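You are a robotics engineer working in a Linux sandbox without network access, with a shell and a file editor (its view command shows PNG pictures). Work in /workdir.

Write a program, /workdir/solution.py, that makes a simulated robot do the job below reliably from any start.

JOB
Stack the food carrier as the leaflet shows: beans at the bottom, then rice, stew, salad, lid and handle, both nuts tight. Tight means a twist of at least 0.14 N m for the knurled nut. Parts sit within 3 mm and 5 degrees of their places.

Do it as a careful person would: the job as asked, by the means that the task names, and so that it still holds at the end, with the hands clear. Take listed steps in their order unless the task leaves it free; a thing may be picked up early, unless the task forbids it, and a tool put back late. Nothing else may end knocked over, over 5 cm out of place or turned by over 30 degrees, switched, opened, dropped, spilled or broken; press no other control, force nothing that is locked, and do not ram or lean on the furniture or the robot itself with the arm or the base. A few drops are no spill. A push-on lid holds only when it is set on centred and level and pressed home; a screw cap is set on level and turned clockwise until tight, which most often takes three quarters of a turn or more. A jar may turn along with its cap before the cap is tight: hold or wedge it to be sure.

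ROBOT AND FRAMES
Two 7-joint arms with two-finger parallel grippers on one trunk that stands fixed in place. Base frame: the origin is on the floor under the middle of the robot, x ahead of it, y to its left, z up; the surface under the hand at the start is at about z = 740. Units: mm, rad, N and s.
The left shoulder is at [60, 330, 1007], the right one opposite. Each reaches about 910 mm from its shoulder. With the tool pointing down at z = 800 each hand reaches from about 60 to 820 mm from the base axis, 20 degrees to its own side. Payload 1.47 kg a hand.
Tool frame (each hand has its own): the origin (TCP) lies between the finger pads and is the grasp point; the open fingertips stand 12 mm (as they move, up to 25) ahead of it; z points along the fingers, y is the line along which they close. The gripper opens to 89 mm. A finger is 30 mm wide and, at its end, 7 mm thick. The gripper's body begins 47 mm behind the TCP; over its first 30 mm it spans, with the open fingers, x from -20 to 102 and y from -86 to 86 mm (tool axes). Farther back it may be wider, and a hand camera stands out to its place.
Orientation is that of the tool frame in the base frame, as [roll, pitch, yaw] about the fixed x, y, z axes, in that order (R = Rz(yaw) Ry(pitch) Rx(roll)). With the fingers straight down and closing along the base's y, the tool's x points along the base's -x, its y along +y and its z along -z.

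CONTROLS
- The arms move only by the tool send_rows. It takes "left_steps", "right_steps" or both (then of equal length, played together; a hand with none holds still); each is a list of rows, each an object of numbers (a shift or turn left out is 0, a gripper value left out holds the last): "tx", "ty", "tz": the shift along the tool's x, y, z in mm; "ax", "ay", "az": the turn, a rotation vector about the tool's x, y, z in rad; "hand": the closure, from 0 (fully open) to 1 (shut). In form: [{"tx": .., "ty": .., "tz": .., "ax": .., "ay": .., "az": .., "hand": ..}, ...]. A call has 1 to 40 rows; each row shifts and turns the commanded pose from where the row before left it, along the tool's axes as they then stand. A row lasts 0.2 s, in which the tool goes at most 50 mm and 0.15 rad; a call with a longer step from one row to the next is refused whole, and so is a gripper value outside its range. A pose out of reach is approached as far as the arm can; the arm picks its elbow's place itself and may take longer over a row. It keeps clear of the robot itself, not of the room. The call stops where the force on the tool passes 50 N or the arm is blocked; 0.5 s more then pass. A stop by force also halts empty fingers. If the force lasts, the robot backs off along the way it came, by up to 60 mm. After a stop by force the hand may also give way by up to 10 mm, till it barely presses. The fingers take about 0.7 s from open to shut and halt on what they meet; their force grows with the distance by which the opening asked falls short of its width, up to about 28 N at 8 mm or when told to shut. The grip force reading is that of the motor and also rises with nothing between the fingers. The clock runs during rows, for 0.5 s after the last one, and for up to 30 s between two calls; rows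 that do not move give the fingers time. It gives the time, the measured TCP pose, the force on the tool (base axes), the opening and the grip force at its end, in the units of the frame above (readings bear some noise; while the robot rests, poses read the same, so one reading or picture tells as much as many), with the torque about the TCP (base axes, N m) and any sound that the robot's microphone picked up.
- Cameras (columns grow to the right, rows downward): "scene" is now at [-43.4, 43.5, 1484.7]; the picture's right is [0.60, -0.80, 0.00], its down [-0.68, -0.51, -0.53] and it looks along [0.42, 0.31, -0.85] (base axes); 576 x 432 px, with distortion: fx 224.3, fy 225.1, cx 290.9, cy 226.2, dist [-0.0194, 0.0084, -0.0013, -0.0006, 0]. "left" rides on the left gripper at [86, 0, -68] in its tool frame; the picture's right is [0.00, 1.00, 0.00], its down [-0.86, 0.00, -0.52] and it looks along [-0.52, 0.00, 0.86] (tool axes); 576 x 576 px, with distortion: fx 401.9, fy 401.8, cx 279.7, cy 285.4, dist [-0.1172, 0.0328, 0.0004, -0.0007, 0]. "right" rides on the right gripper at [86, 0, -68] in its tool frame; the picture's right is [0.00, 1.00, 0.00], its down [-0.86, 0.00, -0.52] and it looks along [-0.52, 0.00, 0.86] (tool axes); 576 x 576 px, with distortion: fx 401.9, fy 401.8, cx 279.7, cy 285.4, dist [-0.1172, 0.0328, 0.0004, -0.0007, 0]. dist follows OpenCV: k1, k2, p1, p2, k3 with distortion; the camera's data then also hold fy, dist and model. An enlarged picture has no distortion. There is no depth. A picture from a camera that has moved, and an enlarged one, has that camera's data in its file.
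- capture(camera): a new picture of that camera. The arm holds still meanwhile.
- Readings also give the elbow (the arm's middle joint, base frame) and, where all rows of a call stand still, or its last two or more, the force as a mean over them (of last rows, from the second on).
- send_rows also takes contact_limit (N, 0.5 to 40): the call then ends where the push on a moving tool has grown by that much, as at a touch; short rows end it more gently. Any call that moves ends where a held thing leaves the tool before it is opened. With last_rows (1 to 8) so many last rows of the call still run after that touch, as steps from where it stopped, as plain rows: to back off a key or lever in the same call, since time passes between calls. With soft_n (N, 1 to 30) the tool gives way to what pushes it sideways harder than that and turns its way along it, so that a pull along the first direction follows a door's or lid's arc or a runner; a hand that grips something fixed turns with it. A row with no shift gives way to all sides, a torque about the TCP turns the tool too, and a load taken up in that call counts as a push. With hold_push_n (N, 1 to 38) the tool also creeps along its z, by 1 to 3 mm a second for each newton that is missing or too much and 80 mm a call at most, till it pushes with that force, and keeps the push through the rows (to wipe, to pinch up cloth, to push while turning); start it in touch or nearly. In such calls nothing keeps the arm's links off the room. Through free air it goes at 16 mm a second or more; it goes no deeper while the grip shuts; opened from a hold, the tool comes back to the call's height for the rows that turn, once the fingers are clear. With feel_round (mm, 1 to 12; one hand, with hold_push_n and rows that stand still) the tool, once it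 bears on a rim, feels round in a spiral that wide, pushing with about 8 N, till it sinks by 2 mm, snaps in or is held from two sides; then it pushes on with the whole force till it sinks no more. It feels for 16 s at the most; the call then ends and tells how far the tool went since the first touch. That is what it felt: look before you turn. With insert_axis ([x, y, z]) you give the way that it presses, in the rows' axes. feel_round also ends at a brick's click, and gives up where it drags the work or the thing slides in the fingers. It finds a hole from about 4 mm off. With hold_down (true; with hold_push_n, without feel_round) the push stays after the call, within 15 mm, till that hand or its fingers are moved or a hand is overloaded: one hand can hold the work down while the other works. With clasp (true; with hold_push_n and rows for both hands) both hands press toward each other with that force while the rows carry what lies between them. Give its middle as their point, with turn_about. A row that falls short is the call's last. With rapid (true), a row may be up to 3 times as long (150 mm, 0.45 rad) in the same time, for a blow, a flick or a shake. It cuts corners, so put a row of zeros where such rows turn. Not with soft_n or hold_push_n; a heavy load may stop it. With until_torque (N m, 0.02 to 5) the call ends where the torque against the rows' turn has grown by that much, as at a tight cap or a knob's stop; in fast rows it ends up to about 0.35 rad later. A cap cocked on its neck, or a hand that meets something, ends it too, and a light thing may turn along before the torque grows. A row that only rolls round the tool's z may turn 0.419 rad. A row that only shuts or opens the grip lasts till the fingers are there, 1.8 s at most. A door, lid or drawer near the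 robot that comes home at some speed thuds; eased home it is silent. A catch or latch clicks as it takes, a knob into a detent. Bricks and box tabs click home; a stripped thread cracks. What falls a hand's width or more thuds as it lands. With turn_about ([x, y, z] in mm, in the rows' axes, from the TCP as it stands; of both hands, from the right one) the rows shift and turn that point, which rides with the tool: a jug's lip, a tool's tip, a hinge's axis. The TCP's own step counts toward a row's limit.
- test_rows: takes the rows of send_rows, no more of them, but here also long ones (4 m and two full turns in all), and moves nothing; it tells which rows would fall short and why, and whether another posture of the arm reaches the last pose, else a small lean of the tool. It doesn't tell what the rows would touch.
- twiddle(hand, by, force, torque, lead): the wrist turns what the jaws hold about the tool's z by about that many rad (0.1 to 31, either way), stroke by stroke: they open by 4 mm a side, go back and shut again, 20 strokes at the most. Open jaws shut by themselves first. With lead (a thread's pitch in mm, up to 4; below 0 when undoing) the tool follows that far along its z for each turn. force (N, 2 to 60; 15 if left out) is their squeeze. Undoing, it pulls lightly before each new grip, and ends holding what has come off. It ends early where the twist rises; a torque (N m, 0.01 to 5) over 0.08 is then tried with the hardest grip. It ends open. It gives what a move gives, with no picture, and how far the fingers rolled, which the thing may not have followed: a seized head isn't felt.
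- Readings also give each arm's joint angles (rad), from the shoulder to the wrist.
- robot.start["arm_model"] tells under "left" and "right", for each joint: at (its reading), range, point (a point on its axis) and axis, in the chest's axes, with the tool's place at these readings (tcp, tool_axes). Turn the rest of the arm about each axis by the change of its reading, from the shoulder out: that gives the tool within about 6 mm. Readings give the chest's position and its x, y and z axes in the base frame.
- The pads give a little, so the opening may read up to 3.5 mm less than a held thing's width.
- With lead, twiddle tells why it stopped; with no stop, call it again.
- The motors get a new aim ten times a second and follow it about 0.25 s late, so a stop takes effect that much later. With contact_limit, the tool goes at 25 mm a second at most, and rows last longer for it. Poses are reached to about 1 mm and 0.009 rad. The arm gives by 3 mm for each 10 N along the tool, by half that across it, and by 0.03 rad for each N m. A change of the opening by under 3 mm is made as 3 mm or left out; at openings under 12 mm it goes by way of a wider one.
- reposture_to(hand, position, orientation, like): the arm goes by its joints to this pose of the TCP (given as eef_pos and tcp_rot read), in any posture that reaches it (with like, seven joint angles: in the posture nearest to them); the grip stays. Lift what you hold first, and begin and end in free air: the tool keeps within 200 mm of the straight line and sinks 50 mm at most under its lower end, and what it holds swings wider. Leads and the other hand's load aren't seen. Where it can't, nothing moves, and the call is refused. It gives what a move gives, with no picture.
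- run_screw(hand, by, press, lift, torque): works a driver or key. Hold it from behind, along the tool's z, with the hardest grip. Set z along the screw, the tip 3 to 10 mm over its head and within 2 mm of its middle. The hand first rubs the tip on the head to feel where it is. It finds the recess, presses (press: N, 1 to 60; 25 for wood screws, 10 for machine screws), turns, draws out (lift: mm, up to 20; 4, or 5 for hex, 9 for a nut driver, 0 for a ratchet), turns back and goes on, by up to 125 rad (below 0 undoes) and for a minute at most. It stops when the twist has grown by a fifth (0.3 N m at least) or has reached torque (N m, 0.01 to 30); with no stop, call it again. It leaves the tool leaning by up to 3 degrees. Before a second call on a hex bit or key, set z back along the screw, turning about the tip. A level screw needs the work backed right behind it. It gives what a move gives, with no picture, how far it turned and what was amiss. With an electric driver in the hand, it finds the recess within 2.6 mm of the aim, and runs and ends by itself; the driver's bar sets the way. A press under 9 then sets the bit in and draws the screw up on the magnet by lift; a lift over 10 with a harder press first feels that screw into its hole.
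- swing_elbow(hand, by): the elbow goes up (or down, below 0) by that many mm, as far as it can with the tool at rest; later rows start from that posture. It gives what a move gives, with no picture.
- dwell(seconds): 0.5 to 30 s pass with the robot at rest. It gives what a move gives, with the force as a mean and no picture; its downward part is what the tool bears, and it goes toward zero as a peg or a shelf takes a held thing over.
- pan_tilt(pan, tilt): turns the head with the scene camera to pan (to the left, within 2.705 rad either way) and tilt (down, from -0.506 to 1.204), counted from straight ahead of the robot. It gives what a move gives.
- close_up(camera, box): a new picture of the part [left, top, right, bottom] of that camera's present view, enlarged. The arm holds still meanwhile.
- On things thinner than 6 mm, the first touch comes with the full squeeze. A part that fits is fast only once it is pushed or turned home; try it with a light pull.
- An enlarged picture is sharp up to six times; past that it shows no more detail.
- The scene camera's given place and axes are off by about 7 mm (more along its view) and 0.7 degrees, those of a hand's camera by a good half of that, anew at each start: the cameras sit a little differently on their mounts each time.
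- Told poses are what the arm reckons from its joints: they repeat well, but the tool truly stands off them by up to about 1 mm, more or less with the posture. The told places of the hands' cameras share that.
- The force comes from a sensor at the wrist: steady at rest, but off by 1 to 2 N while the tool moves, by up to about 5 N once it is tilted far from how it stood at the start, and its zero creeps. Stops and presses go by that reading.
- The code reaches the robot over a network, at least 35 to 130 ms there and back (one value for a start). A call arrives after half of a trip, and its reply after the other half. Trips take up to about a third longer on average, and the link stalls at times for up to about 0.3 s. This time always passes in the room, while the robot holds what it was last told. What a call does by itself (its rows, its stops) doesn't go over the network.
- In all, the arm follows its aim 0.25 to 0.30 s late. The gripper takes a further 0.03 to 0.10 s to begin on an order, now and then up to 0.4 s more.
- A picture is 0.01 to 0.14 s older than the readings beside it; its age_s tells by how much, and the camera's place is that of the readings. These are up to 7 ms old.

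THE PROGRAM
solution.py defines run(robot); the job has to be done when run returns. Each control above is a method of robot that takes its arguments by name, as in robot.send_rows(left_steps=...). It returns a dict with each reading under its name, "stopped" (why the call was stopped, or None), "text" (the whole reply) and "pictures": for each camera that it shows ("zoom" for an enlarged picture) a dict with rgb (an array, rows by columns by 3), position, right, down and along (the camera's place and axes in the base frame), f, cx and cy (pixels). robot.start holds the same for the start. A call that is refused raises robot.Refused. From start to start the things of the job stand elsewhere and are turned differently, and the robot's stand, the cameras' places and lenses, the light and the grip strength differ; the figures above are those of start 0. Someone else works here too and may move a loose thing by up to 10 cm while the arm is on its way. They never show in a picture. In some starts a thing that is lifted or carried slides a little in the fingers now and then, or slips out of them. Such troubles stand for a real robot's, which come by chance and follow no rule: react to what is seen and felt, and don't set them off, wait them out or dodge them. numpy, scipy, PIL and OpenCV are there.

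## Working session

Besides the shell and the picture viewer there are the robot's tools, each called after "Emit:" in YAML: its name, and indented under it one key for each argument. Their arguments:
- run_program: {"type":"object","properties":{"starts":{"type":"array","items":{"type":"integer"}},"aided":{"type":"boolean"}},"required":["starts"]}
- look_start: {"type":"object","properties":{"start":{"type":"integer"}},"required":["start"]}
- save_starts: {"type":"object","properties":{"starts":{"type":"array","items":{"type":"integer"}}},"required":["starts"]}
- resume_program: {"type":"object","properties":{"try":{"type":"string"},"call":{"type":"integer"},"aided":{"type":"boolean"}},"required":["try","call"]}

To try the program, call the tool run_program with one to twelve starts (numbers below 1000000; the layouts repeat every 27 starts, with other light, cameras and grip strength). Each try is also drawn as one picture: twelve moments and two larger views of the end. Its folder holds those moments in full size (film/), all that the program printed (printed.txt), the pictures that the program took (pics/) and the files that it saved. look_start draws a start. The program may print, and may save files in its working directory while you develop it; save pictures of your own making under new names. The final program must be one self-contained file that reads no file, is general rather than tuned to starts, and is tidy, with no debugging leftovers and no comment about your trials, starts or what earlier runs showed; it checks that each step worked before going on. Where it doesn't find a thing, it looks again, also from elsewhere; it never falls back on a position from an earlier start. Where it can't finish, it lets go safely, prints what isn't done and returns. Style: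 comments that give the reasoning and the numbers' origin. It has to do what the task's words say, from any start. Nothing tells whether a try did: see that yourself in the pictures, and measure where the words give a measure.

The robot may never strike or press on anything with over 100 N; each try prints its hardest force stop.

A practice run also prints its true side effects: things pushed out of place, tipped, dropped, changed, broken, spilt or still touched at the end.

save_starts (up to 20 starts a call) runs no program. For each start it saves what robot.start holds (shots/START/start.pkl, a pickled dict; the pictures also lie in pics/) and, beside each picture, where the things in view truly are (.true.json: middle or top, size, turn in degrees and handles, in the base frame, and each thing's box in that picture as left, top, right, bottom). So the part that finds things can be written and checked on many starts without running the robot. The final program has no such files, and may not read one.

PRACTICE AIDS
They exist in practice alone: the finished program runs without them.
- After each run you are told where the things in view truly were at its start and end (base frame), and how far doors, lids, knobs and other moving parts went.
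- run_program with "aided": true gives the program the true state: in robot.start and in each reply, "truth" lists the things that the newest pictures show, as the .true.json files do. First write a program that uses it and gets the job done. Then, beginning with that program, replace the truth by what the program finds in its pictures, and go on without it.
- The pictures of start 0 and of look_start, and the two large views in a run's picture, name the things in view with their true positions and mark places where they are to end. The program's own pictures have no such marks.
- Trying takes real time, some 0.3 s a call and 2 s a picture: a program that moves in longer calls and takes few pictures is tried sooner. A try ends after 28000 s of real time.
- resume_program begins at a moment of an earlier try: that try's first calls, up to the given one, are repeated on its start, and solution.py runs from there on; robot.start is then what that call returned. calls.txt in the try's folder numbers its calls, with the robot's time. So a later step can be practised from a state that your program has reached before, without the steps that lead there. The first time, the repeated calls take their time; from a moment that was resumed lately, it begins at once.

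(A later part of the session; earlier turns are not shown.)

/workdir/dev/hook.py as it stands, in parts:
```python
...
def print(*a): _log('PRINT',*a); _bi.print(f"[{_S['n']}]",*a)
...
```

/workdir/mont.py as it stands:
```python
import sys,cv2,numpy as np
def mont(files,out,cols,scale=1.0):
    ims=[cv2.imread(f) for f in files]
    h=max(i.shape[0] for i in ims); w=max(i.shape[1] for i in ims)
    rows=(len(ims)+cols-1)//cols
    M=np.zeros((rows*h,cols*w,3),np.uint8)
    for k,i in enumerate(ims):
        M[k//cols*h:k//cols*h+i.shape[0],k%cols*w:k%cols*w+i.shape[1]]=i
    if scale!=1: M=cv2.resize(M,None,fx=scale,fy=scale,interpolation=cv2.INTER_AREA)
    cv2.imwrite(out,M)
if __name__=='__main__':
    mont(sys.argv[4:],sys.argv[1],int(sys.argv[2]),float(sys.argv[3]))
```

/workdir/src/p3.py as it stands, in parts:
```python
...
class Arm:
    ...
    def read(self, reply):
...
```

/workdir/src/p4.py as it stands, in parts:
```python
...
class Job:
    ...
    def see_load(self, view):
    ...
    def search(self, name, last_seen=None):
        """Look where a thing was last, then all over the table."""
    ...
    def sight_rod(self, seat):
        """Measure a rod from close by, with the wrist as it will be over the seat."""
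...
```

Emit:
run_program:
  starts: [0,1,13,41,51,29]
  aided: true

```text
start 0: the program ran to its end; ended at 638 s after 415 calls; force stops 0; side effects: none; picture: runs/014_start0/film.png
truly, at the start (base frame, mm): carrier frame middle [669.0, 446.0, 843.0], turned -78.0 degrees; black bean pan middle [467.0, 199.0, 763.0], turned 95.0 degrees; white rice pan middle [668.0, 672.0, 763.0], turned -77.0 degrees; red stew pan middle [485.0, 685.0, 763.0], turned -89.0 degrees; green salad pan middle [657.0, 195.0, 763.0], turned -102.0 degrees; carrying handle middle [520.0, 471.0, 764.0], turned 98.0 degrees; knurled nut middle [566.0, 64.0, 748.0], turned -106.0 degrees; knurled nut middle [640.0, 27.0, 748.0], turned -41.0 degrees; food carrier leaflet middle [858.0, 430.0, 873.0], turned -90.0 degrees
truly, at the end (base frame, mm): carrier frame middle [668.0, 447.0, 843.0], turned -78.0 degrees; black bean pan middle [670.0, 447.0, 768.0], turned 102.0 degrees; white rice pan middle [669.0, 447.0, 808.0], turned -78.0 degrees; red stew pan middle [669.0, 447.0, 848.0], turned -78.0 degrees; green salad pan middle [669.0, 447.0, 888.0], turned -78.0 degrees; carrier lid middle [669.0, 448.0, 916.0], turned 93.0 degrees; carrying handle middle [668.0, 447.0, 952.0], turned -78.0 degrees; knurled nut middle [683.0, 376.0, 942.0], turned -69.0 degrees; knurled nut middle [653.0, 517.0, 942.0], turned 10.0 degrees
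[87] stew: stopped in row 7 (left hand): the held thing left the tool
[154] lid: stopped in row 5 (left hand): the held thing left the tool
[415] The carrier is stacked and both nuts are tight.

start 1: the program ran to its end; ended at 699 s after 486 calls; force stops 0; side effects: none; picture: runs/014_start1/film.png
truly, at the start (base frame, mm): carrier frame middle [589.0, 483.0, 843.0], turned -84.0 degrees; black bean pan middle [451.0, 183.0, 763.0], turned -79.0 degrees; white rice pan middle [614.0, 708.0, 763.0], turned -92.0 degrees; red stew pan middle [430.0, 711.0, 763.0], turned 123.0 degrees; green salad pan middle [634.0, 28.0, 763.0], turned 85.0 degrees; carrier lid middle [618.0, 933.0, 751.0], turned 154.0 degrees; carrying handle middle [459.0, 466.0, 764.0], turned -108.0 degrees; knurled nut middle [562.0, 344.0, 748.0], turned 22.0 degrees; knurled nut middle [630.0, 208.0, 748.0], turned 104.0 degrees
truly, at the end (base frame, mm): carrier frame middle [589.0, 483.0, 843.0], turned -84.0 degrees; black bean pan middle [588.0, 484.0, 768.0], turned -84.0 degrees; white rice pan middle [590.0, 483.0, 808.0], turned -84.0 degrees; red stew pan middle [589.0, 483.0, 848.0], turned 96.0 degrees; green salad pan middle [589.0, 485.0, 888.0], turned 96.0 degrees; carrier lid middle [590.0, 485.0, 916.0], turned 169.0 degrees; carrying handle middle [589.0, 484.0, 952.0], turned -84.0 degrees; knurled nut middle [596.0, 411.0, 942.0], turned 126.0 degrees
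[486] The carrier is stacked and both nuts are tight.

start 13: the program ran to its end; ended at 653 s after 420 calls; force stops 0; side effects: none; picture: runs/014_start13/film.png
truly, at the start (base frame, mm): carrier frame middle [683.0, 377.0, 843.0], turned -2.0 degrees; black bean pan middle [545.0, 134.0, 763.0], turned 80.0 degrees; white rice pan middle [723.0, 588.0, 763.0], turned -86.0 degrees; red stew pan middle [545.0, 601.0, 763.0], turned 87.0 degrees; green salad pan middle [714.0, 192.0, 763.0], turned 85.0 degrees; carrier lid middle [684.0, 854.0, 751.0], turned -43.0 degrees; carrying handle middle [517.0, 373.0, 764.0], turned -79.0 degrees; knurled nut middle [656.0, 68.0, 748.0], turned -174.0 degrees; knurled nut middle [681.0, -39.0, 748.0], turned -3.0 degrees
truly, at the end (base frame, mm): carrier frame middle [656.0, 375.0, 843.0], turned 0.0 degrees; black bean pan middle [654.0, 375.0, 768.0], turned -1.0 degrees; white rice pan middle [656.0, 374.0, 808.0], turned 180.0 degrees; red stew pan middle [656.0, 375.0, 848.0], turned 0.0 degrees; green salad pan middle [657.0, 375.0, 888.0], turned 180.0 degrees; carrier lid middle [658.0, 375.0, 916.0], turned -78.0 degrees; carrying handle middle [656.0, 375.0, 952.0], turned 0.0 degrees; knurled nut middle [584.0, 375.0, 942.0], turned -152.0 degrees; knurled nut middle [728.0, 375.0, 942.0], turned 33.0 degrees
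[27] beans: stopped in row 9 (left hand): the held thing left the tool
[420] The carrier is stacked and both nuts are tight.

start 41: the program ran to its end; ended at 647 s after 419 calls; force stops 0; side effects: none; picture: runs/014_start41/film.png
truly, at the start (base frame, mm): carrier frame middle [678.0, 321.0, 843.0], turned -95.0 degrees; black bean pan middle [540.0, 10.0, 763.0], turned 111.0 degrees; white rice pan middle [735.0, 525.0, 763.0], turned -91.0 degrees; red stew pan middle [573.0, 564.0, 763.0], turned -86.0 degrees; green salad pan middle [728.0, 91.0, 763.0], turned -90.0 degrees; carrier lid middle [609.0, 805.0, 751.0], turned -161.0 degrees; carrying handle middle [517.0, 320.0, 764.0], turned -87.0 degrees; knurled nut middle [719.0, -165.0, 748.0], turned 29.0 degrees; knurled nut middle [860.0, 39.0, 748.0], turned -159.0 degrees
truly, at the end (base frame, mm): carrier frame middle [678.0, 322.0, 843.0], turned -96.0 degrees; black bean pan middle [678.0, 321.0, 768.0], turned 84.0 degrees; white rice pan middle [678.0, 322.0, 808.0], turned -95.0 degrees; red stew pan middle [679.0, 323.0, 848.0], turned -95.0 degrees; green salad pan middle [678.0, 321.0, 888.0], turned -95.0 degrees; carrier lid middle [678.0, 321.0, 916.0], turned 110.0 degrees; carrying handle middle [677.0, 321.0, 952.0], turned 85.0 degrees; knurled nut middle [671.0, 250.0, 942.0], turned 68.0 degrees; knurled nut middle [685.0, 393.0, 942.0], turned -37.0 degrees
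[419] The carrier is stacked and both nuts are tight.

start 51: the program ran to its end; ended at 190 s after 127 calls; force stops 0; side effects: none; picture: runs/014_start51/film.png
truly, at the start (base frame, mm): carrier frame middle [701.0, 392.0, 843.0], turned -81.0 degrees; black bean pan middle [540.0, 26.0, 763.0], turned -115.0 degrees; white rice pan middle [720.0, 624.0, 763.0], turned -90.0 degrees; red stew pan middle [538.0, 635.0, 763.0], turned -122.0 degrees; green salad pan middle [728.0, 157.0, 763.0], turned -95.0 degrees; carrier lid middle [766.0, 840.0, 751.0], turned 110.0 degrees; carrying handle middle [557.0, 367.0, 764.0], turned -122.0 degrees; knurled nut middle [737.0, 37.0, 748.0], turned -95.0 degrees; knurled nut middle [696.0, -68.0, 748.0], turned -131.0 degrees
truly, at the end (base frame, mm): carrier frame middle [701.0, 392.0, 843.0], turned -81.0 degrees; black bean pan middle [621.0, 251.0, 763.0], turned -75.0 degrees; white rice pan middle [720.0, 624.0, 763.0], turned -90.0 degrees; red stew pan middle [538.0, 635.0, 763.0], turned -122.0 degrees; green salad pan middle [728.0, 157.0, 763.0], turned -95.0 degrees; carrier lid middle [766.0, 840.0, 751.0], turned 110.0 degrees; carrying handle middle [557.0, 367.0, 764.0], turned -122.0 degrees; knurled nut middle [737.0, 37.0, 748.0], turned -95.0 degrees; knurled nut middle [696.0, -68.0, 748.0], turned -131.0 degrees
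[25] beans: stopped in row 7 (left hand): the held thing left the tool
[43] beans: the beans doesn't lie in the fingers as it should
[58] beans: the beans doesn't lie in the fingers as it should
[71] beans: the beans doesn't lie in the fingers as it should
[84] beans: the beans doesn't lie in the fingers as it should
[97] beans: the beans doesn't lie in the fingers as it should
[110] beans: the beans doesn't lie in the fingers as it should
[123] beans: the beans doesn't lie in the fingers as it should
[127] Not in place: beans, rice, stew, salad, lid, handle, nut 1, nut 2

start 29: the program ran to its end; ended at 967 s after 744 calls; force stops 0; side effects: none; picture: runs/014_start29/film.png
truly, at the start (base frame, mm): carrier frame middle [539.0, 533.0, 843.0], turned 17.0 degrees; black bean pan middle [425.0, 303.0, 763.0], turned -92.0 degrees; white rice pan middle [561.0, 736.0, 763.0], turned -101.0 degrees; red stew pan middle [385.0, 728.0, 763.0], turned -96.0 degrees; green salad pan middle [575.0, 314.0, 763.0], turned -89.0 degrees; carrier lid middle [563.0, 971.0, 751.0], turned -49.0 degrees; carrying handle middle [362.0, 513.0, 764.0], turned 99.0 degrees; knurled nut middle [375.0, 178.0, 748.0], turned -27.0 degrees; knurled nut middle [583.0, 84.0, 748.0], turned 111.0 degrees
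truly, at the end (base frame, mm): carrier frame middle [539.0, 533.0, 843.0], turned 17.0 degrees; black bean pan middle [539.0, 532.0, 768.0], turned 17.0 degrees; white rice pan middle [539.0, 534.0, 808.0], turned -163.0 degrees; red stew pan middle [539.0, 534.0, 848.0], turned -164.0 degrees; green salad pan middle [540.0, 534.0, 888.0], turned 17.0 degrees; carrier lid middle [540.0, 535.0, 916.0], turned -78.0 degrees; carrying handle middle [539.0, 534.0, 952.0], turned 17.0 degrees; knurled nut middle [470.0, 512.0, 942.0], turned 74.0 degrees; knurled nut middle [608.0, 555.0, 942.0], turned 165.0 degrees; food carrier leaflet middle [763.0, 557.0, 873.0], turned -90.0 degrees
[137] lid: stopped in row 4 (left hand): the held thing left the tool
[192] handle: the handle has slid in the fingers
[394] nut 2: the nut sticks 7 mm over its seat
[464] nut 2: the nut sticks 6 mm over its seat
[534] nut 2: the nut sticks 6 mm over its seat
[604] nut 2: the nut sticks 6 mm over its seat
[744] The carrier is stacked and both nuts are tight.
```

```bash
cd /workdir && cat > dev/sum.py <<'EOF'
import sys,re,glob
for f in sorted(glob.glob(f'/workdir/runs/{sys.argv[1]}_start*/log.txt'),key=lambda f:int(f.split('start')[1].split('/')[0])):
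    L=open(f).read().split('\n'); o=f.split('/')[3][9:]+':'; part=None; stage=None; D={}
    for l in L:
        m=re.search(r'>> (\w+) ?(.*)',l)
        if m:
            stage=m[1]
            if stage=='assemble': part=m[2]; D[part]=d=dict(touch=0,q=1,lu=0,st=0,tw=[],rel='',rq=1,pick=0)
            if stage=='pick': d['pick']+=1
        if not part: continue
        if stage=='lower' and 'TOUCH' in l: d['touch']+=1
        if stage=='line_up' and 'send_rows' in l: d['lu']+=1
        m=re.search(r'fit see_load.* q([\d.]+)',l)
        if m: d['last']=float(m[1]); d['best']=max(d.get('best',0),d['last'])
        elif 'best' in d and 'fit' not in l: d['q']=min(d['q'],d.pop('best'))
        m=re.search(r'fit sight_rod.* q([\d.]+)',l)
        if m: d['rq']=min(d['rq'],float(m[1]))
        if 'until_torque' in l:
            d['st']+=1
            if 'row' in l.split(' w ')[1]: d['tw'].append(re.search(r'M \[.*, (.*)\]',l)[1])
    for p,d in D.items(): o+=f" {p[:2]}{p[-1] if p[0]=='n' else ''}[p{d['pick']} l{d['lu']} t{d['touch']} q{d['q']:.2f} r{d['rq']:.2f}"+(f" s{d['st']} {' '.join(d['tw'])}" if d['st'] else '')+']'
    print(o.replace('0.','.'))
EOF
python3 dev/sum.py 014; cut -c1-250 runs/014_start0/log.txt | sed -n '/>> screw nut 1/,/<< screw/p' | sed 's/truth.*\(nut([^)]*9[34][0-9][^)]*)\).*/T \1/' | grep -v "send_rows 1 " | cut -c1-200 | (head -16; echo ...; tail -28)
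```

```text
0: be[p1 l1 t1 q.83 r.80] ri[p1 l1 t2 q.84 r.86] st[p2 l1 t1 q.82 r.78] sa[p1 l1 t0 q.83 r.85] li[p2 l4 t0 q.83 r.47] ha[p1 l2 t1 q.83 r.82] nu1[p1 l1 t0 q.86 r.77 s11 -.11 -.21] nu2[p1 l1 t0 q.91 r.88 s11 -.08 -.2]
1: be[p1 l2 t0 q.88 r.76] ri[p1 l2 t1 q.82 r.93] st[p1 l1 t1 q.85 r.88] sa[p1 l2 t1 q.86 r.93] li[p2 l1 t0 q.86 r.91] ha[p3 l3 t10 q.81 r.65] nu1[p1 l1 t0 q.84 r.96 s11 -.18 -.18] nu2[p1 l1 t1 q.87 r.77 s11 -.16 -.09]
13: be[p2 l2 t0 q.83 r.81] ri[p1 l1 t0 q.81 r.97] st[p1 l1 t0 q.84 r.89] sa[p1 l1 t0 q.81 r.72] li[p2 l1 t0 q.89 r.82] ha[p1 l1 t1 q.82 r.71] nu1[p1 l1 t0 q.84 r.85 s11 -.23 -.23] nu2[p2 l1 t0 q.82 r1.00 s12 -.14 -.05]
29: be[p1 l3 t1 q.82 r.76] ri[p1 l1 t0 q.81 r.91] st[p1 l1 t1 q.84 r.84] sa[p1 l1 t0 q.79 r.72] li[p3 l1 t0 q.84 r.91] ha[p2 l2 t1 q.77 r.97] nu1[p1 l1 t0 q.89 r.77 s10 -.13 -.2] nu2[p5 l5 t48 q.81 r.81 s10 -.07 -.22]
41: be[p1 l1 t0 q.87 r.91] ri[p1 l2 t1 q.88 r.92] st[p1 l1 t1 q.90 r.93] sa[p1 l1 t0 q.89 r.85] li[p2 l1 t0 q.89 r.88] ha[p1 l2 t0 q.85 r.91] nu1[p2 l1 t0 q.84 r.73 s11 -.19 -.25] nu2[p2 l1 t0 q.84 r.69 s11 -.23 -.22]
51: be[p8 l0 t0 q.50 r1.00]
[232   362] >> screw nut 1
[233   363] send_rows 2  [653.8, 517.2, 991.9] J7 -0.208 F [-0.4, 0.1, -0.1] M [-0.03, -0.07, 0.0] w 29.2 
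[234   364] send_rows 2  [653.7, 517.2, 991.9] J7 -0.208 F [-0.6, 0.1, 0.0] M [-0.02, -0.09, 0.0] w 29.2 
[235   364]    truth frame(669,446,740,y-78,t0) beans(671,447,745,y102,t0) rice(670,446,785,y-78,t0) stew(670,447,825,y-78,t0) salad(670,446,865,y-78,t0) lid(669,447,905,y93,t0) handle(669,446,928,y-7
[236   366] send_rows 7  [654.1, 516.8, 991.9] J7 1.965 F [-0.1, 0.0, 0.0] M [0.0, -0.03, -0.01] w 29.2 
[237   366]    truth frame(669,446,740,y-78,t0) beans(671,447,745,y102,t0) rice(670,446,785,y-78,t0) stew(670,447,825,y-78,t0) salad(670,446,865,y-78,t0) lid(669,447,905,y93,t0) handle(669,446,928,y-7
[237   366]    fit sight_nut  q0.85 s1.00 at [654.2 516.9 940.4] yaw0.0 tilt0.3 d [ 0.5 -0.1  0.1] [-0.2 -0.2  0. ] ov78
[238   369] send_rows 8 {'contact_limit': 5.0} [654.0, 517.1, 963.4] J7 1.946 F [-0.3, -0.1, -0.2] M [0.01, -0.05, -0.01] w 29.2 
[240   374] send_rows 13 {'until_torque': 0.2} [654.0, 516.8, 962.7] J7 -2.389 F [0.1, 0.5, -0.3] M [-0.05, 0.0, -0.03] w 24.8 
[242   377] send_rows 2  [654.1, 516.9, 963.7] J7 -2.389 F [-0.3, 0.4, 0.1] M [-0.06, -0.06, -0.01] w 29.6 
[243   377]    truth frame(669,446,740,y-78,t0) beans(671,447,745,y102,t0) rice(670,446,785,y-78,t0) stew(670,447,825,y-78,t0) salad(670,446,865,y-78,t0) lid(669,447,905,y93,t0) handle(669,446,928,y-7
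[244   380] send_rows 13  [654.1, 517.1, 963.5] J7 1.948 F [-0.4, 0.3, 0.3] M [-0.05, -0.08, -0.02] w 29.6 
[245   380]    truth frame(669,446,740,y-78,t0) beans(671,447,745,y102,t0) rice(670,446,785,y-78,t0) stew(670,447,825,y-78,t0) salad(670,446,865,y-78,t0) lid(669,447,905,y93,t0) handle(669,446,928,y-7
[245   380]    fit sight_nut  q0.87 s0.87 at [654.2 517.1 939.9] yaw-0.0 tilt0.5 d [-0.   0.2 -0.5] [-0.1 -0.5 -0. ] ov79
[247   386] send_rows 13 {'until_torque': 0.2} [654.0, 517.0, 962.7] J7 -2.391 F [0.9, 0.6, -1.3] M [-0.05, -0.02, -0.03] w 24.4 
[249   389] send_rows 2  [653.6, 516.9, 963.4] J7 -2.391 F [-0.2, 0.0, -0.1] M [0.0, -0.06, 0.0] w 29.2 
...
4.8 row 8: the torque grew by the amount asked; the commanded pose is now t
[300   470] send_rows 5  [652.5, 518.4, 963.6] J7 -0.215 F [-0.4, 0.4, 0.1] M [-0.07, -0.08, -0.01] w 30.0 
[301   470]    truth frame(667,448,740,y-78,t0) beans(669,448,745,y102,t0) rice(668,447,785,y-78,t0) stew(668,448,825,y-78,t0) salad(668,447,865,y-78,t0) lid(668,448,905,y93,t0) handle(667,447,928,y-7
[302   473] send_rows 7  [652.5, 518.4, 964.0] J7 1.958 F [-0.6, 0.6, 0.1] M [-0.1, -0.1, -0.01] w 30.0 
[303   473]    truth frame(667,448,740,y-78,t0) beans(669,448,745,y102,t0) rice(668,447,785,y-78,t0) stew(668,448,825,y-78,t0) salad(668,447,865,y-78,t0) lid(668,448,905,y93,t0) handle(667,447,928,y-7
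[303   473]    fit sight_nut  q0.83 s0.98 at [652.5 518.3 934.5] yaw0.0 tilt0.4 d [-0.1 -0.  -0.8] [-0.4 -0.2  0. ] ov87
[305   475] send_rows 40 {'until_torque': 0.2} [652.6, 518.2, 963.9] J7 1.901 F [-0.7, 0.4, 0.2] M [-0.04, -0.08, -0.21] w 24.0 row 3: the torque grew by the amount asked; the commanded pose is now th
[307   478] send_rows 7  [652.7, 518.5, 964.1] J7 -0.19 F [-0.1, 0.3, 0.2] M [-0.05, -0.04, 0.0] w 29.6 
[308   478]    truth frame(667,448,740,y-78,t0) beans(669,448,745,y102,t0) rice(668,447,785,y-78,t0) stew(668,448,825,y-78,t0) salad(668,447,865,y-78,t0) lid(668,448,905,y93,t0) handle(667,447,928,y-7
[309   480] send_rows 7  [652.7, 517.9, 963.8] J7 1.963 F [-0.3, 0.3, 0.0] M [-0.05, -0.05, -0.01] w 29.6 
[310   480]    truth frame(667,448,740,y-78,t0) beans(669,448,745,y102,t0) rice(668,447,785,y-78,t0) stew(668,448,825,y-78,t0) salad(668,447,865,y-78,t0) lid(668,448,905,y93,t0) handle(667,447,928,y-7
[310   480]    fit sight_nut  q0.87 s0.90 at [652.4 518.3 934.8] yaw0.0 tilt0.3 d [-0.2  0.1  0.3] [-0.3 -0.1  0. ] ov88
[310   480] >> let_go nut 1
[312   483] send_rows 4  [652.5, 518.0, 997.9] J7 1.984 F [-0.5, 0.2, 0.3] M [-0.03, -0.09, -0.01] w 42.4 
[312   483] << screw True
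```

```bash
cd /workdir && for s in 0 13; do echo == $s; grep -E "until_torque|fit sight_nut|>> screw" runs/014_start$s/log.txt | sed -E "s/send_rows ([0-9]+) \{'until_torque': 0.2\} \[[^]]*\] (J7 [-0-9.]+) F \[([^]]*)\] M \[.*, ([-0-9.]+)\] w ([0-9.]+)/rows\1 \2 F \3 Mz \4 w\5/; s/fit sight_nut +(q[0-9.]+) s[0-9.]+ at \[[0-9. ]+ ([0-9.]+) *\].*/\1 z\2/" | cut -c1-110 | awk 'NR<=1 || NR>13' | tr '\n' '|' | sed 's/\[[0-9 ]*\]//g; s/the torque grew by the amount asked[^|]*/STOP/g'; echo; done; grep "torque grew" runs/014_start0/log.txt | head -1 | cut -c150-
```

```text
== 0
 >> screw nut 1|    q0.79 z936.1| rows13 J7 -2.391 F -1.1, 2.8, 0.1 Mz 0.0 w24.0 |    q0.81 z935.6| rows40 J7 -1.82 F -0.2, 4.7, -0.1 Mz 0.01 w24.4 | rows7 J7 -2.389 F 0.1, 4.4, -0.1 Mz 0.01 w24.4 |    q0.82 z935.2| rows40 J7 1.262 F -0.2, 0.6, -0.1 Mz -0.11 w24.8 row 8: STOP|    q0.83 z934.5| rows40 J7 1.901 F -0.7, 0.4, 0.2 Mz -0.21 w24.0 row 3: STOP|    q0.87 z934.8| >> screw nut 2|    q0.88 z940.7| rows13 J7 -2.393 F -0.5, 1.0, 0.7 Mz -0.01 w24.8 |    q0.85 z939.8| rows13 J7 -2.395 F -0.5, 0.2, -1.8 Mz -0.02 w24.8 |    q0.87 z939.1| rows13 J7 -2.391 F 0.2, 0.9, -1.4 Mz -0.02 w24.0 |    q0.87 z938.3| rows13 J7 -2.389 F -0.3, 0.6, 0.6 Mz -0.03 w24.8 |    q0.84 z937.7| rows13 J7 -2.395 F -2.4, -1.3, 0.0 Mz 0.01 w24.8 |    q0.79 z936.7| rows13 J7 -2.388 F 0.2, 0.3, 0.4 Mz -0.02 w24.8 |    q0.84 z936.3| rows13 J7 -2.395 F -0.9, -1.9, 0.4 Mz -0.01 w24.4 |    q0.82 z935.3| rows40 J7 -1.827 F -1.2, -2.3, 0.3 Mz 0.01 w24.4 | rows7 J7 -2.391 F -1.6, -1.9, 0.4 Mz 0.03 w24.4 |    q0.85 z934.8| rows40 J7 1.211 F -0.1, 0.7, 0.2 Mz -0.08 w24.8 row 9: STOP|    q0.80 z934.5| rows40 J7 1.796 F -0.8, 0.6, 0.2 Mz -0.2 w24.0 row 3: STOP|    q0.85 z934.4|
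== 13
 >> screw nut 1|    q0.78 z935.8| rows13 J7 -2.443 F 0.0, 0.3, 0.1 Mz 0.0 w24.3 |    q0.81 z935.1| rows40 J7 -1.775 F -0.2, 0.1, 0.1 Mz 0.02 w24.9 | rows8 J7 -2.438 F 0.4, 0.2, 0.3 Mz 0.01 w24.9 |    q0.81 z934.1| rows40 J7 0.838 F -0.8, 0.2, 0.5 Mz -0.23 w24.0 row 13: STOP|    q0.78 z933.8| rows40 J7 1.733 F -0.4, 0.5, 0.3 Mz -0.23 w24.0 row 2: STOP|    q0.83 z933.9| >> screw nut 2|    q0.90 z939.9| rows13 J7 -2.473 F -1.0, -0.2, -0.7 Mz 0.0 w24.0 |    q0.81 z939.3| rows13 J7 -2.463 F -0.9, -0.1, -1.3 Mz 0.0 w24.3 |    q0.80 z938.7| rows13 J7 -2.47 F -0.2, -0.1, 0.3 Mz 0.0 w24.9 |    q0.78 z938.| rows13 J7 -2.468 F -1.1, 0.0, -1.7 Mz -0.02 w24.9 |    q0.74 z937.1| rows13 J7 -2.471 F -0.3, -0.3, 0.3 Mz 0.01 w24.3 |    q0.75 z936.4| rows13 J7 -2.48 F -0.1, -0.1, -1.7 Mz -0.01 w24.3 |    q0.75 z935.5| rows40 J7 -1.888 F -1.3, -0.1, -1.4 Mz -0.01 w24.9 | rows7 J7 -2.457 F -2.1, -0.2, -2.8 Mz 0.01 w24.9 |    q0.77 z935.| rows40 J7 -1.892 F 2.1, -1.1, 0.2 Mz 0.0 w24.9 | rows7 J7 -2.473 F -0.2, -0.3, 0.3 Mz 0.01 w24.9 |    q0.82 z934.3| rows40 J7 1.124 F -0.5, -0.1, 0.1 Mz -0.14 w24.0 row 10: STOP|    q0.76 z933.8| rows40 J7 1.957 F -0.2, 0.3, 0.5 Mz -0.05 w24.3 row 2: STOP|    q0.74 z933.9|
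ew by the amount asked; the commanded pose is now the measured one
```

```bash
cd /workdir && sed -n '/^\[ 3[5-9]/,/^\[ 44/p' runs/014_start51/log.txt | sed 's/truth.*\(beans([^)]*)\).*/T \1/' | cut -c1-150 | head -34
```

```text
[ 35    61] send_rows 1  [516.5, 102.8, 794.0] J7 -0.932 F [0.2, 0.5, -0.1] M [-0.08, -0.03, 0.05] w 4.4 
[ 35    61] >> carry
[ 36    63] send_rows 5  [516.5, 102.5, 809.6] J7 -0.948 F [-0.6, 0.4, -3.6] M [-0.06, 0.1, 0.02] w 4.4 
[ 37    63]    T beans(572,102,753,y-107,t1)
[ 37    63]    fit see_load beans q0.85 s0.59 at [571.6 103.  754.1] yaw73.0 tilt0.9 d [-0.7 -1.4 -0.9] [-0.3  0.6 -0.9] ov3
[ 38    65] send_rows 7  [570.7, 228.4, 810.3] J7 -0.806 F [-0.7, 0.2, -4.3] M [-0.13, 0.09, 0.01] w 4.8 
[ 39    65]    T beans(622,252,756,y-81,t0)
[ 39    65]    fit see_load beans q0.87 s0.59 at [620.9 252.6 755.9] yaw98.5 tilt0.3 d [-0.3 -0.2 -0. ] [-0.1  0.2  0. ] ov4
[ 40    68] send_rows 12  [571.2, 228.3, 1016.0] J7 -0.866 F [-0.3, 0.1, -3.8] M [-0.11, 0.12, 0.01] w 4.4 
[ 41    68]    T beans(621,252,958,y-79,t1)
[ 41    68]    fit see_load beans q0.51 s0.62 at [621.1 252.2 958.7] yaw98.5 tilt1.0 d [-0.2 -0.6 -2.8] [-0.6  0.2 -0. ] ov5
[ 41    68]    fit see_load beans q0.81 s0.62 at [620.9 252.6 958.4] yaw101.2 tilt0.9 d [-0.4 -0.3 -3.1] [-0.4  0.4  2.7] ov6
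[ 41    68] >> sight_rod
[ 42    73] send_rows 18  [687.5, 371.7, 1019.4] J7 -1.159 F [-0.5, 0.1, -3.7] M [-0.07, 0.08, 0.01] w 4.4 
[ 43    73]    T beans(735,392,937,y-76,t9)
[ 43    73]    fit see_load beans q0.27 s0.62 at [738.7 394.1 962. ] yaw98.2 tilt0.5 d [-0.1 -0.2 -0.4] [ 0.4  0.4 -0.3] ov7
[ 43    73]    fit see_load beans q0.39 s0.63 at [738.8 394.  959.6] yaw97.6 tilt2.3 d [ 0.  -0.3 -2.9] [ 1.6  1.7 -0.9] ov8
[ 43    73]    fit see_load beans q0.41 s0.65 at [738.5 396.5 956.8] yaw100.1 tilt3.3 d [-0.3  2.2  0.4] [2.6 1.9 1.7] ov9
[ 43    73]    fit see_load beans q0.35 s0.70 at [740.3 393.3 949.7] yaw99.7 tilt3.0 d [ 1.3 -1.2 -0.7] [-3.   0.1  1.2] ov10
[ 43    73]    fit see_load beans q0.39 s0.62 at [738.9 393.4 962.7] yaw97.2 tilt3.0 d [ 0.3 -0.7 -5.7] [ 2.4  1.7 -1.2] ov11
[ 43    73]    fit see_load beans q0.29 s0.56 at [741.4 389.9 966.6] yaw98.2 tilt8.0 d [ 0.9 -0.5  3.9] [-1.9 -1.5  0.1] ov12
[ 43    73]    fit see_load beans q0.31 s0.65 at [741.4 389.  955.7] yaw99.8 tilt6.2 d [ 0.8 -1.5 -1.1] [-0.6  0.2  1.5] ov13
[ 43    73]    fit see_load beans q0.32 s0.69 at [742.2 388.4 951.8] yaw97.2 tilt5.9 d [ 1.5 -2.3  1. ] [-0.2 -0.  -1. ] ov14
[ 43    73]    fit see_load beans q0.35 s0.56 at [740.9 388.3 968.1] yaw97.6 tilt8.2 d [ 0.5 -2.  -0.7] [-2.5 -0.6 -0.6] ov15
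[ 43    73]    fit see_load beans q0.54 s0.62 at [737.4 398.6 961.5] yaw100.9 tilt6.9 d [ 0.4  0.5 -1. ] [1.1 0.4 2.5] ov16
[ 43    73]    fit see_load beans q0.38 s0.62 at [737.1 398.  960.7] yaw97.9 tilt6.2 d [-0.1 -0.1  4.2] [ 0.1  0.8 -0.6] ov17
[ 43    73]    fit see_load beans q0.48 s0.66 at [739.3 398.2 957.3] yaw100.5 tilt4.5 d [ 2.  -0.1  6.7] [-0.9 -1.1  1.9] ov18
[ 43    73]    fit see_load beans q0.42 s0.61 at [737.3 397.5 965.8] yaw98.0 tilt7.7 d [ 0.4 -0.5 -2.7] [ 1.8  0.8 -0.4] ov19
[ 43    73] PRINT beans: the beans doesn't lie in the fingers as it should
[ 43    73] >> set_down
[ 44    82] send_rows 40  [570.2, 230.8, 902.8] J7 -0.881 F [-0.6, 0.4, -3.6] M [-0.14, 0.07, 0.01] w 4.4 
```

```bash
cd /workdir && sed -n '/^\[ 45/,/^\[ 60/p' runs/014_start51/log.txt | sed 's/truth.*\(beans([^)]*)\).*/T \1/' | cut -c1-150 | awk '!/fit see_load/ || !seen[substr($0,1,5)]++' | head -34; python3 mont.py pics/m.png 3 1 $(ls runs/014_start51/pics/*_left.png | sed -n '13,15p;18,20p'); ls runs/014_start51/pics | head -50 | tr '\n' ' '
```

```text
[ 45    84] send_rows 4  [570.0, 230.5, 867.5] J7 -0.867 F [-0.2, 0.3, -3.7] M [-0.11, 0.12, 0.02] w 4.4 
[ 46    89] send_rows 25 {'contact_limit': 4.0} [570.0, 230.7, 802.3] J7 -0.831 F [0.1, 0.0, -2.6] M [0.01, 0.04, -0.01] w 3.7 row 25: TOUCH; 
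[ 46    89] >> let_go beans
[ 47    90] send_rows 1  [570.1, 230.8, 802.4] J7 -0.833 F [-0.3, 0.4, -0.3] M [-0.04, -0.05, 0.01] w 26.6 
[ 48    92] send_rows 4  [568.5, 230.4, 836.0] J7 -0.85 F [-0.3, 0.6, -0.4] M [-0.09, -0.04, 0.0] w 26.6 
[ 48    92] >> pick beans
[ 49    94] send_rows 7  [571.1, 228.0, 990.0] J7 -0.887 F [-0.4, 0.3, -0.3] M [-0.03, -0.06, 0.0] w 26.6 
[ 50    94]    T beans(621,253,740,y-77,t0)
[ 51    95] send_rows 5  [569.3, 230.5, 833.6] J7 -0.878 F [-0.1, 0.2, -0.5] M [-0.04, -0.03, 0.01] w 26.6 
[ 52    95]    T beans(621,253,740,y-77,t0)
[ 52    95]    fit pick beans q0.65 s0.83 at [620.7 253.9 739.7] yaw96.2 tilt0.0 d [-0.1  0.4 -0.3] [ 0.   0.  -0.1] ov20
[ 53    97] send_rows 3  [569.1, 230.6, 823.1] J7 -0.892 F [-0.2, 0.2, 0.0] M [-0.04, -0.03, 0.01] w 26.6 
[ 54    98] send_rows 6 {'contact_limit': 4.0} [569.1, 231.0, 792.8] J7 -0.878 F [-0.5, 0.3, 0.0] M [-0.03, -0.08, 0.02] w 26.6 
[ 55    99] send_rows 1  [569.1, 231.0, 793.2] J7 -0.878 F [-0.6, 0.2, 0.0] M [-0.03, -0.09, 0.02] w 26.6 
[ 56   100] send_rows 1  [569.2, 231.1, 793.3] J7 -0.878 F [-0.4, 0.4, 0.3] M [-0.02, -0.09, 0.06] w 3.7 
[ 56   100] >> carry
[ 57   102] send_rows 5  [569.3, 231.3, 808.8] J7 -0.89 F [-0.3, 0.2, -3.9] M [-0.11, 0.12, 0.01] w 3.7 
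[ 58   102]    T beans(620,252,753,y-77,t1)
[ 58   102]    fit see_load beans q0.41 s0.59 at [620.3 253.8 753.9] yaw96.0 tilt0.3 d [-0.2 -0.  -0.5] [ 0.2  0.  -0. ] ov21
[ 58   102] PRINT beans: the beans doesn't lie in the fingers as it should
[ 58   102] >> set_down
[ 59   105] send_rows 7 {'contact_limit': 4.0} [571.4, 228.4, 793.2] J7 -0.836 F [0.0, 0.5, -2.6] M [-0.14, 0.0, -0.01] w 3.7 row 7: TOUCH; 
[ 59   105] >> let_go beans
[ 60   106] send_rows 1  [571.4, 228.0, 793.5] J7 -0.841 F [-0.4, 0.4, 0.1] M [-0.04, -0.07, 0.02] w 26.6 
000_left.json 000_left.png 000_right.json 000_right.png 000_scene.json 000_scene.png 005_left.json 005_left.png 007_left.json 007_left.png 010_left.json 010_left.png 013_left.json 013_left.png 015_left.json 015_left.png 018_left.json 018_left.png 021_left.json 021_left.png 023_left.json 023_left.png 030_left.json 030_left.png 034_left.json 034_left.png 036_left.json 036_left.png 038_left.json 038_left.png 046_left.json 046_left.png 048_left.json 048_left.png 051_left.json 051_left.png 053_left.json 053_left.png 062_left.json 062_left.png 065_left.json 065_left.png 072_left.json 072_left.png 078_left.json 078_left.png 080_left.json 080_left.png 087_left.json 087_left.png 
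```

View /workdir/pics/m.png

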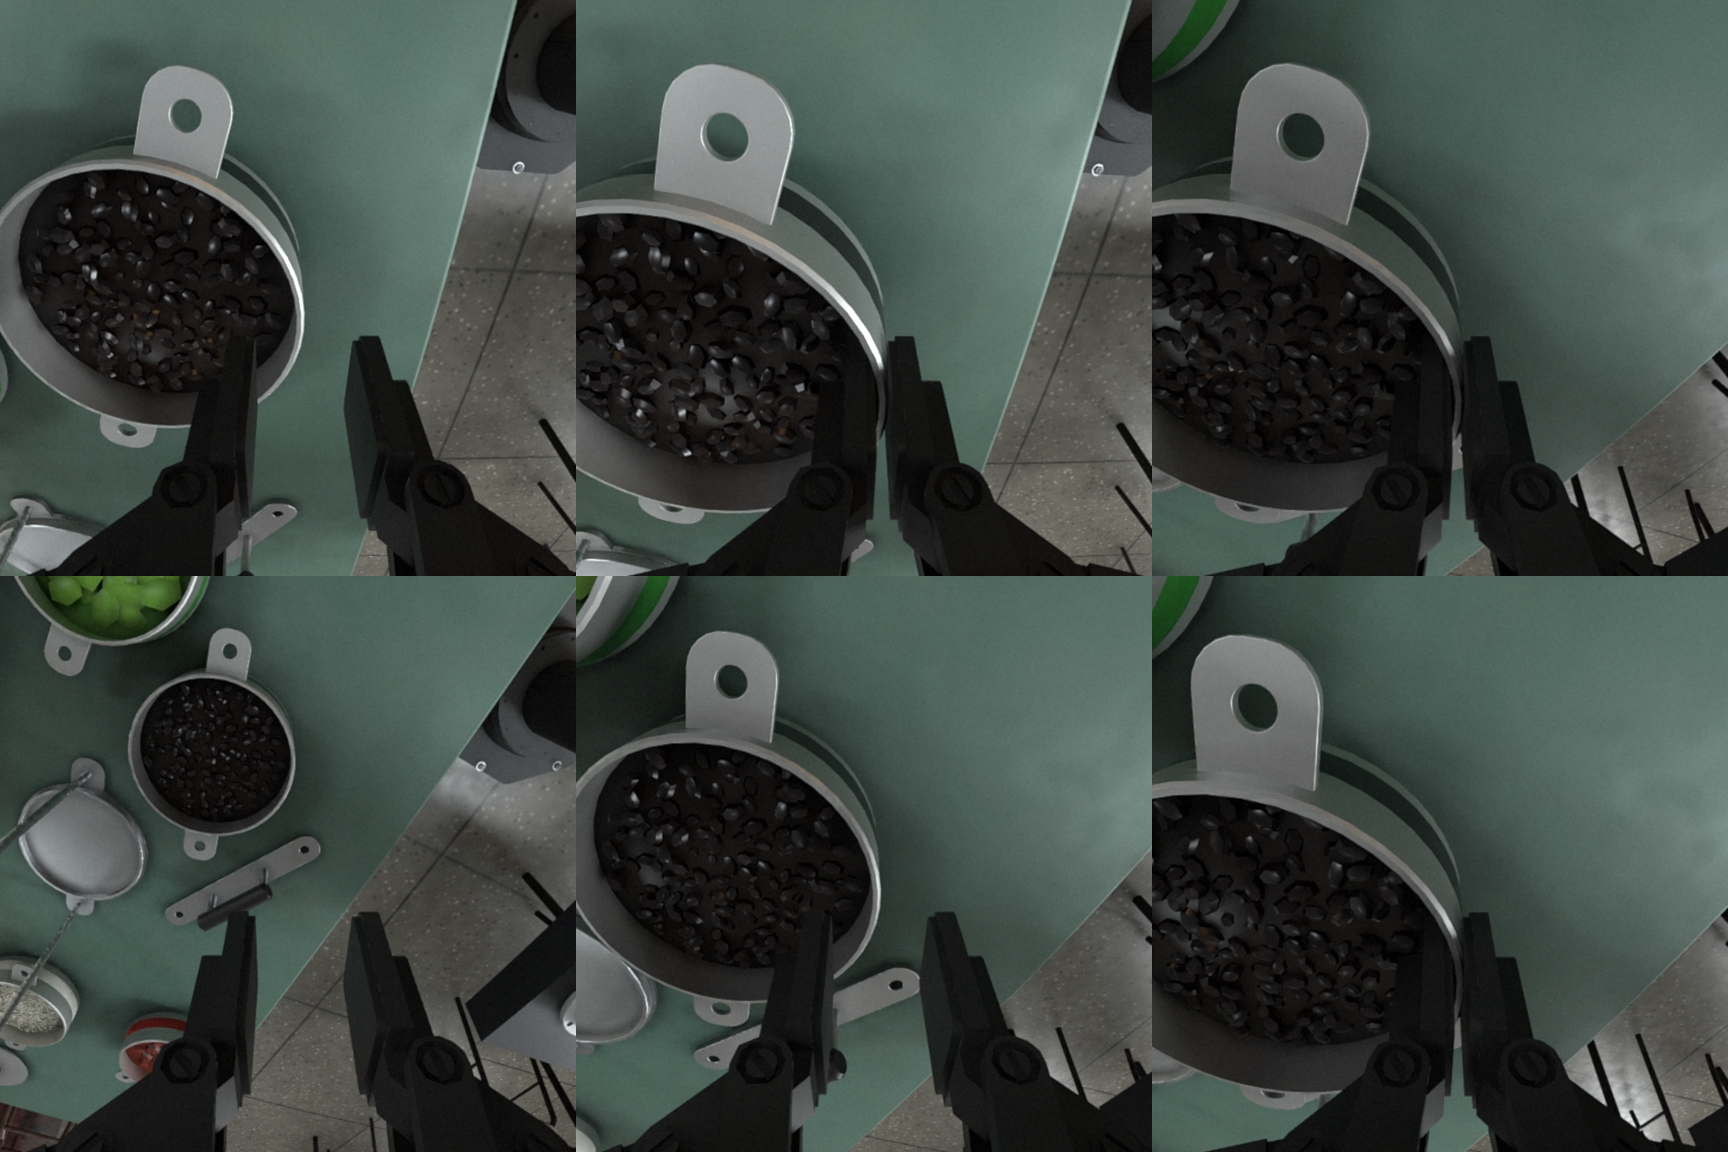

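```bash
cd /workdir && F(){ sed -E "s/truth.*(frame\([^)]*\)).*($1\([^)]*,9[0-9][0-9],[^)]*\)).*/T \1 \2/; s/ J7 [-0-9.]+//; s/\{'contact_limit': ([0-9.]+)\}/<\1>/" | cut -c1-140; }; sed -n '/^\[34[4-9]/,/^\[362/p' runs/014_start29/log.txt | F nut | head -36; echo; sed -n '/>> assemble handle/,/<< assemble/p' runs/014_start1/log.txt | F handle | grep -E "inspect|TOUCH|>> (pick|lower)" | head -30
```

```text
[344   500]    T frame(539,533,740,y17,t0) nut(608,555,934,y165,t0)
[344   500]    fit see_load nut q0.93 s0.66 at [420.3 492.5 994.1] yaw49.9 tilt0.2 d [-0.   0.   0.2] [-0.   0.1 -0. ] ov172
[344   500]    fit sight_rod  q0.81 s1.00 at [540.3 536.2 740.1] yaw16.9 tilt0.0 d [ 1.   0.7 -0. ] [0. 0. 0.] ov173
[344   500] >> line_up 210.0
[345   503] send_rows 9  [471.6, 515.0, 976.0] F [0.4, -0.7, -0.3] M [0.11, 0.05, 0.01] w 24.5 
[346   503]    T frame(539,533,740,y17,t0) nut(608,555,934,y165,t0)
[346   503]    fit see_load nut q0.96 s0.66 at [471.2 515.1 949.4] yaw49.9 tilt0.2 d [ 0.  -0.   0.2] [-0.   0.1 -0. ] ov174
[346   503] >> lower 200.4
[347   505] send_rows 10 <6.0> [472.0, 515.0, 973.8] F [0.2, -0.6, 0.3] M [0.1, 0.04, 0.01] w 24.5 row 7: TOUCH; 
[348   505]    T frame(539,533,740,y17,t0) nut(608,555,934,y165,t0)
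[348   505]    fit see_load nut q0.98 s0.66 at [471.6 515.1 947. ] yaw49.9 tilt0.3 d [-0.  0. -0.] [-0.  0. -0.] ov175
[349   506] send_rows 2  [471.8, 514.9, 977.4] F [0.4, -0.8, -0.4] M [0.14, 0.05, 0.01] w 24.5 
[350   506]    T frame(539,533,740,y17,t0) nut(608,555,934,y165,t0)
[350   506]    fit see_load nut q0.96 s0.66 at [471.3 514.9 950.7] yaw49.9 tilt0.3 d [-0. -0.  0.] [-0.  0.  0.] ov176
[351   507] send_rows 2  [471.1, 515.9, 977.0] F [0.3, -0.8, -0.3] M [0.13, 0.05, 0.0] w 24.5 
[352   509] send_rows 10 <6.0> [471.6, 516.0, 973.7] F [0.5, -0.8, 0.2] M [0.12, 0.05, 0.02] w 24.5 row 7: TOUCH; 
[353   509]    T frame(539,533,740,y17,t0) nut(608,555,934,y165,t0)
[353   509]    fit see_load nut q0.93 s0.66 at [471.4 516.3 947.2] yaw49.8 tilt0.2 d [ 0. -0.  0.] [-0.  0.  0.] ov177
[354   510] send_rows 2  [471.5, 515.8, 978.1] F [0.4, -0.8, -0.5] M [0.13, 0.06, 0.01] w 24.5 
[355   510]    T frame(539,533,740,y17,t0) nut(608,555,934,y165,t0)
[355   510]    fit see_load nut q0.96 s0.66 at [471.1 516.2 951.1] yaw49.8 tilt0.2 d [-0.  0. -0.] [-0.  0. -0.] ov178
[356   511] send_rows 2  [471.8, 514.2, 976.7] F [0.5, -0.7, -0.3] M [0.12, 0.06, 0.01] w 24.5 
[357   513] send_rows 10 <6.0> [472.2, 514.1, 973.4] F [0.3, -1.0, 0.0] M [0.1, 0.06, 0.01] w 24.5 row 7: TOUCH; 
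[358   513]    T frame(539,533,740,y17,t0) nut(608,555,934,y165,t0)
[358   513]    fit see_load nut q0.98 s0.66 at [471.9 514.5 946.8] yaw49.9 tilt0.1 d [-0. -0. -0.] [-0.  0.  0.] ov179
[359   514] send_rows 2  [471.9, 514.4, 977.8] F [0.3, -0.6, -0.6] M [0.1, 0.04, 0.01] w 24.5 
[360   514]    T frame(539,533,740,y17,t0) nut(608,555,934,y165,t0)
[360   514]    fit see_load nut q0.98 s0.66 at [471.6 514.6 951. ] yaw49.8 tilt0.1 d [-0. -0. -0.] [-0. -0.  0.] ov180
[361   516] send_rows 2  [472.2, 515.9, 976.3] F [0.6, -0.6, -0.7] M [0.1, 0.07, 0.01] w 24.5 
[362   518] send_rows 10 <6.0> [472.5, 515.8, 973.7] F [0.6, -0.5, -0.1] M [0.09, 0.04, 0.01] w 24.5 row 7: TOUCH; 

[167   262] >> pick handle
[185   285] >> lower 189.0
[186   287] send_rows 20 <4.0> [583.8, 483.8, 989.3] F [1.3, 0.0, -2.4] M [-0.02, -0.06, -0.02] w 15.6 row 10: TOUCH; 
[191   291] send_rows 14 <4.0> [582.2, 485.0, 993.2] F [0.0, 0.1, -0.5] M [-0.12, -0.02, -0.02] w 15.6 row 5: TOUCH; 
[196   297] send_rows 17 <4.0> [583.1, 483.4, 981.8] F [0.4, 0.0, -1.8] M [-0.01, 0.02, -0.01] w 15.6 row 15: TOUCH; 
[201   302] send_rows 8 <4.0> [583.8, 484.9, 978.9] F [0.6, -0.6, 0.3] M [-0.24, -0.08, -0.04] w 15.6 row 8: TOUCH; 
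[204   305] >> inspect handle
[207   308]    fit inspect handle q0.93 s0.79 at [588.5 485.4 930.3] yaw95.8 tilt0.9 d [-0.   1.2  1.2] [ 0.9 -0.2  0. ] ov74
[207   308]    fit inspect handle q0.42 s0.50 at [588.6 486.2 739.9] yaw95.9 tilt0.0 d [ 0.1  0.8 -0.1] [0.  0.  0.1] ov75
[207   308] << inspect False
[207   308] >> pick handle
[223   327] >> lower 189.0
[224   330] send_rows 19 <4.0> [588.4, 484.6, 982.5] F [2.4, -2.5, -3.0] M [-0.07, -0.07, 0.05] w 15.6 row 14: TOUCH; 
[229   334] send_rows 9 <4.0> [588.3, 484.4, 984.6] F [2.3, -2.7, -3.1] M [-0.08, -0.08, 0.01] w 15.6 row 4: TOUCH; 
[234   338] send_rows 10 <4.0> [588.2, 484.5, 986.2] F [0.8, -1.3, -2.4] M [-0.09, -0.1, -0.03] w 15.6 row 4: TOUCH; 
[239   342] send_rows 12 <4.0> [588.1, 485.0, 988.2] F [1.1, -2.7, -2.7] M [-0.07, -0.07, 0.02] w 15.6 row 5: TOUCH; 
[244   345] send_rows 13 <4.0> [586.5, 485.7, 992.0] F [-0.1, -0.1, -2.0] M [0.01, -0.02, 0.01] w 15.6 row 3: TOUCH; 
[252   354] >> inspect handle
[255   356]    fit inspect handle q0.90 s0.79 at [588.4 485.8 930.1] yaw95.6 tilt1.1 d [0.4 0.5 1.1] [ 1.   0.3 -0.2] ov93
[255   356]    fit inspect handle q0.35 s0.65 at [589.1 486.5 739.9] yaw95.0 tilt0.0 d [ 0.7  0.8 -0.1] [ 0.   0.  -0.6] ov94
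[255   356] << inspect False
[255   356] >> pick handle
[271   376] >> lower 189.0
[272   381] send_rows 20 <4.0> [589.0, 483.6, 978.6] F [0.0, 0.0, -2.1] M [0.01, -0.01, 0.0] w 15.6 row 20: TOUCH; 
[275   383] >> inspect handle
[278   386]    fit inspect handle q0.91 s0.80 at [588.7 484.8 928.6] yaw95.7 tilt0.4 d [-0.2  1.1 -0.5] [-0.3  0.2 -0.1] ov103
[278   386]    fit inspect handle q0.88 s0.65 at [588.5 483.8 740.1] yaw96.2 tilt0.0 d [-0.1 -1.   0.1] [0.  0.  0.5] ov104
[278   386] << inspect True
```

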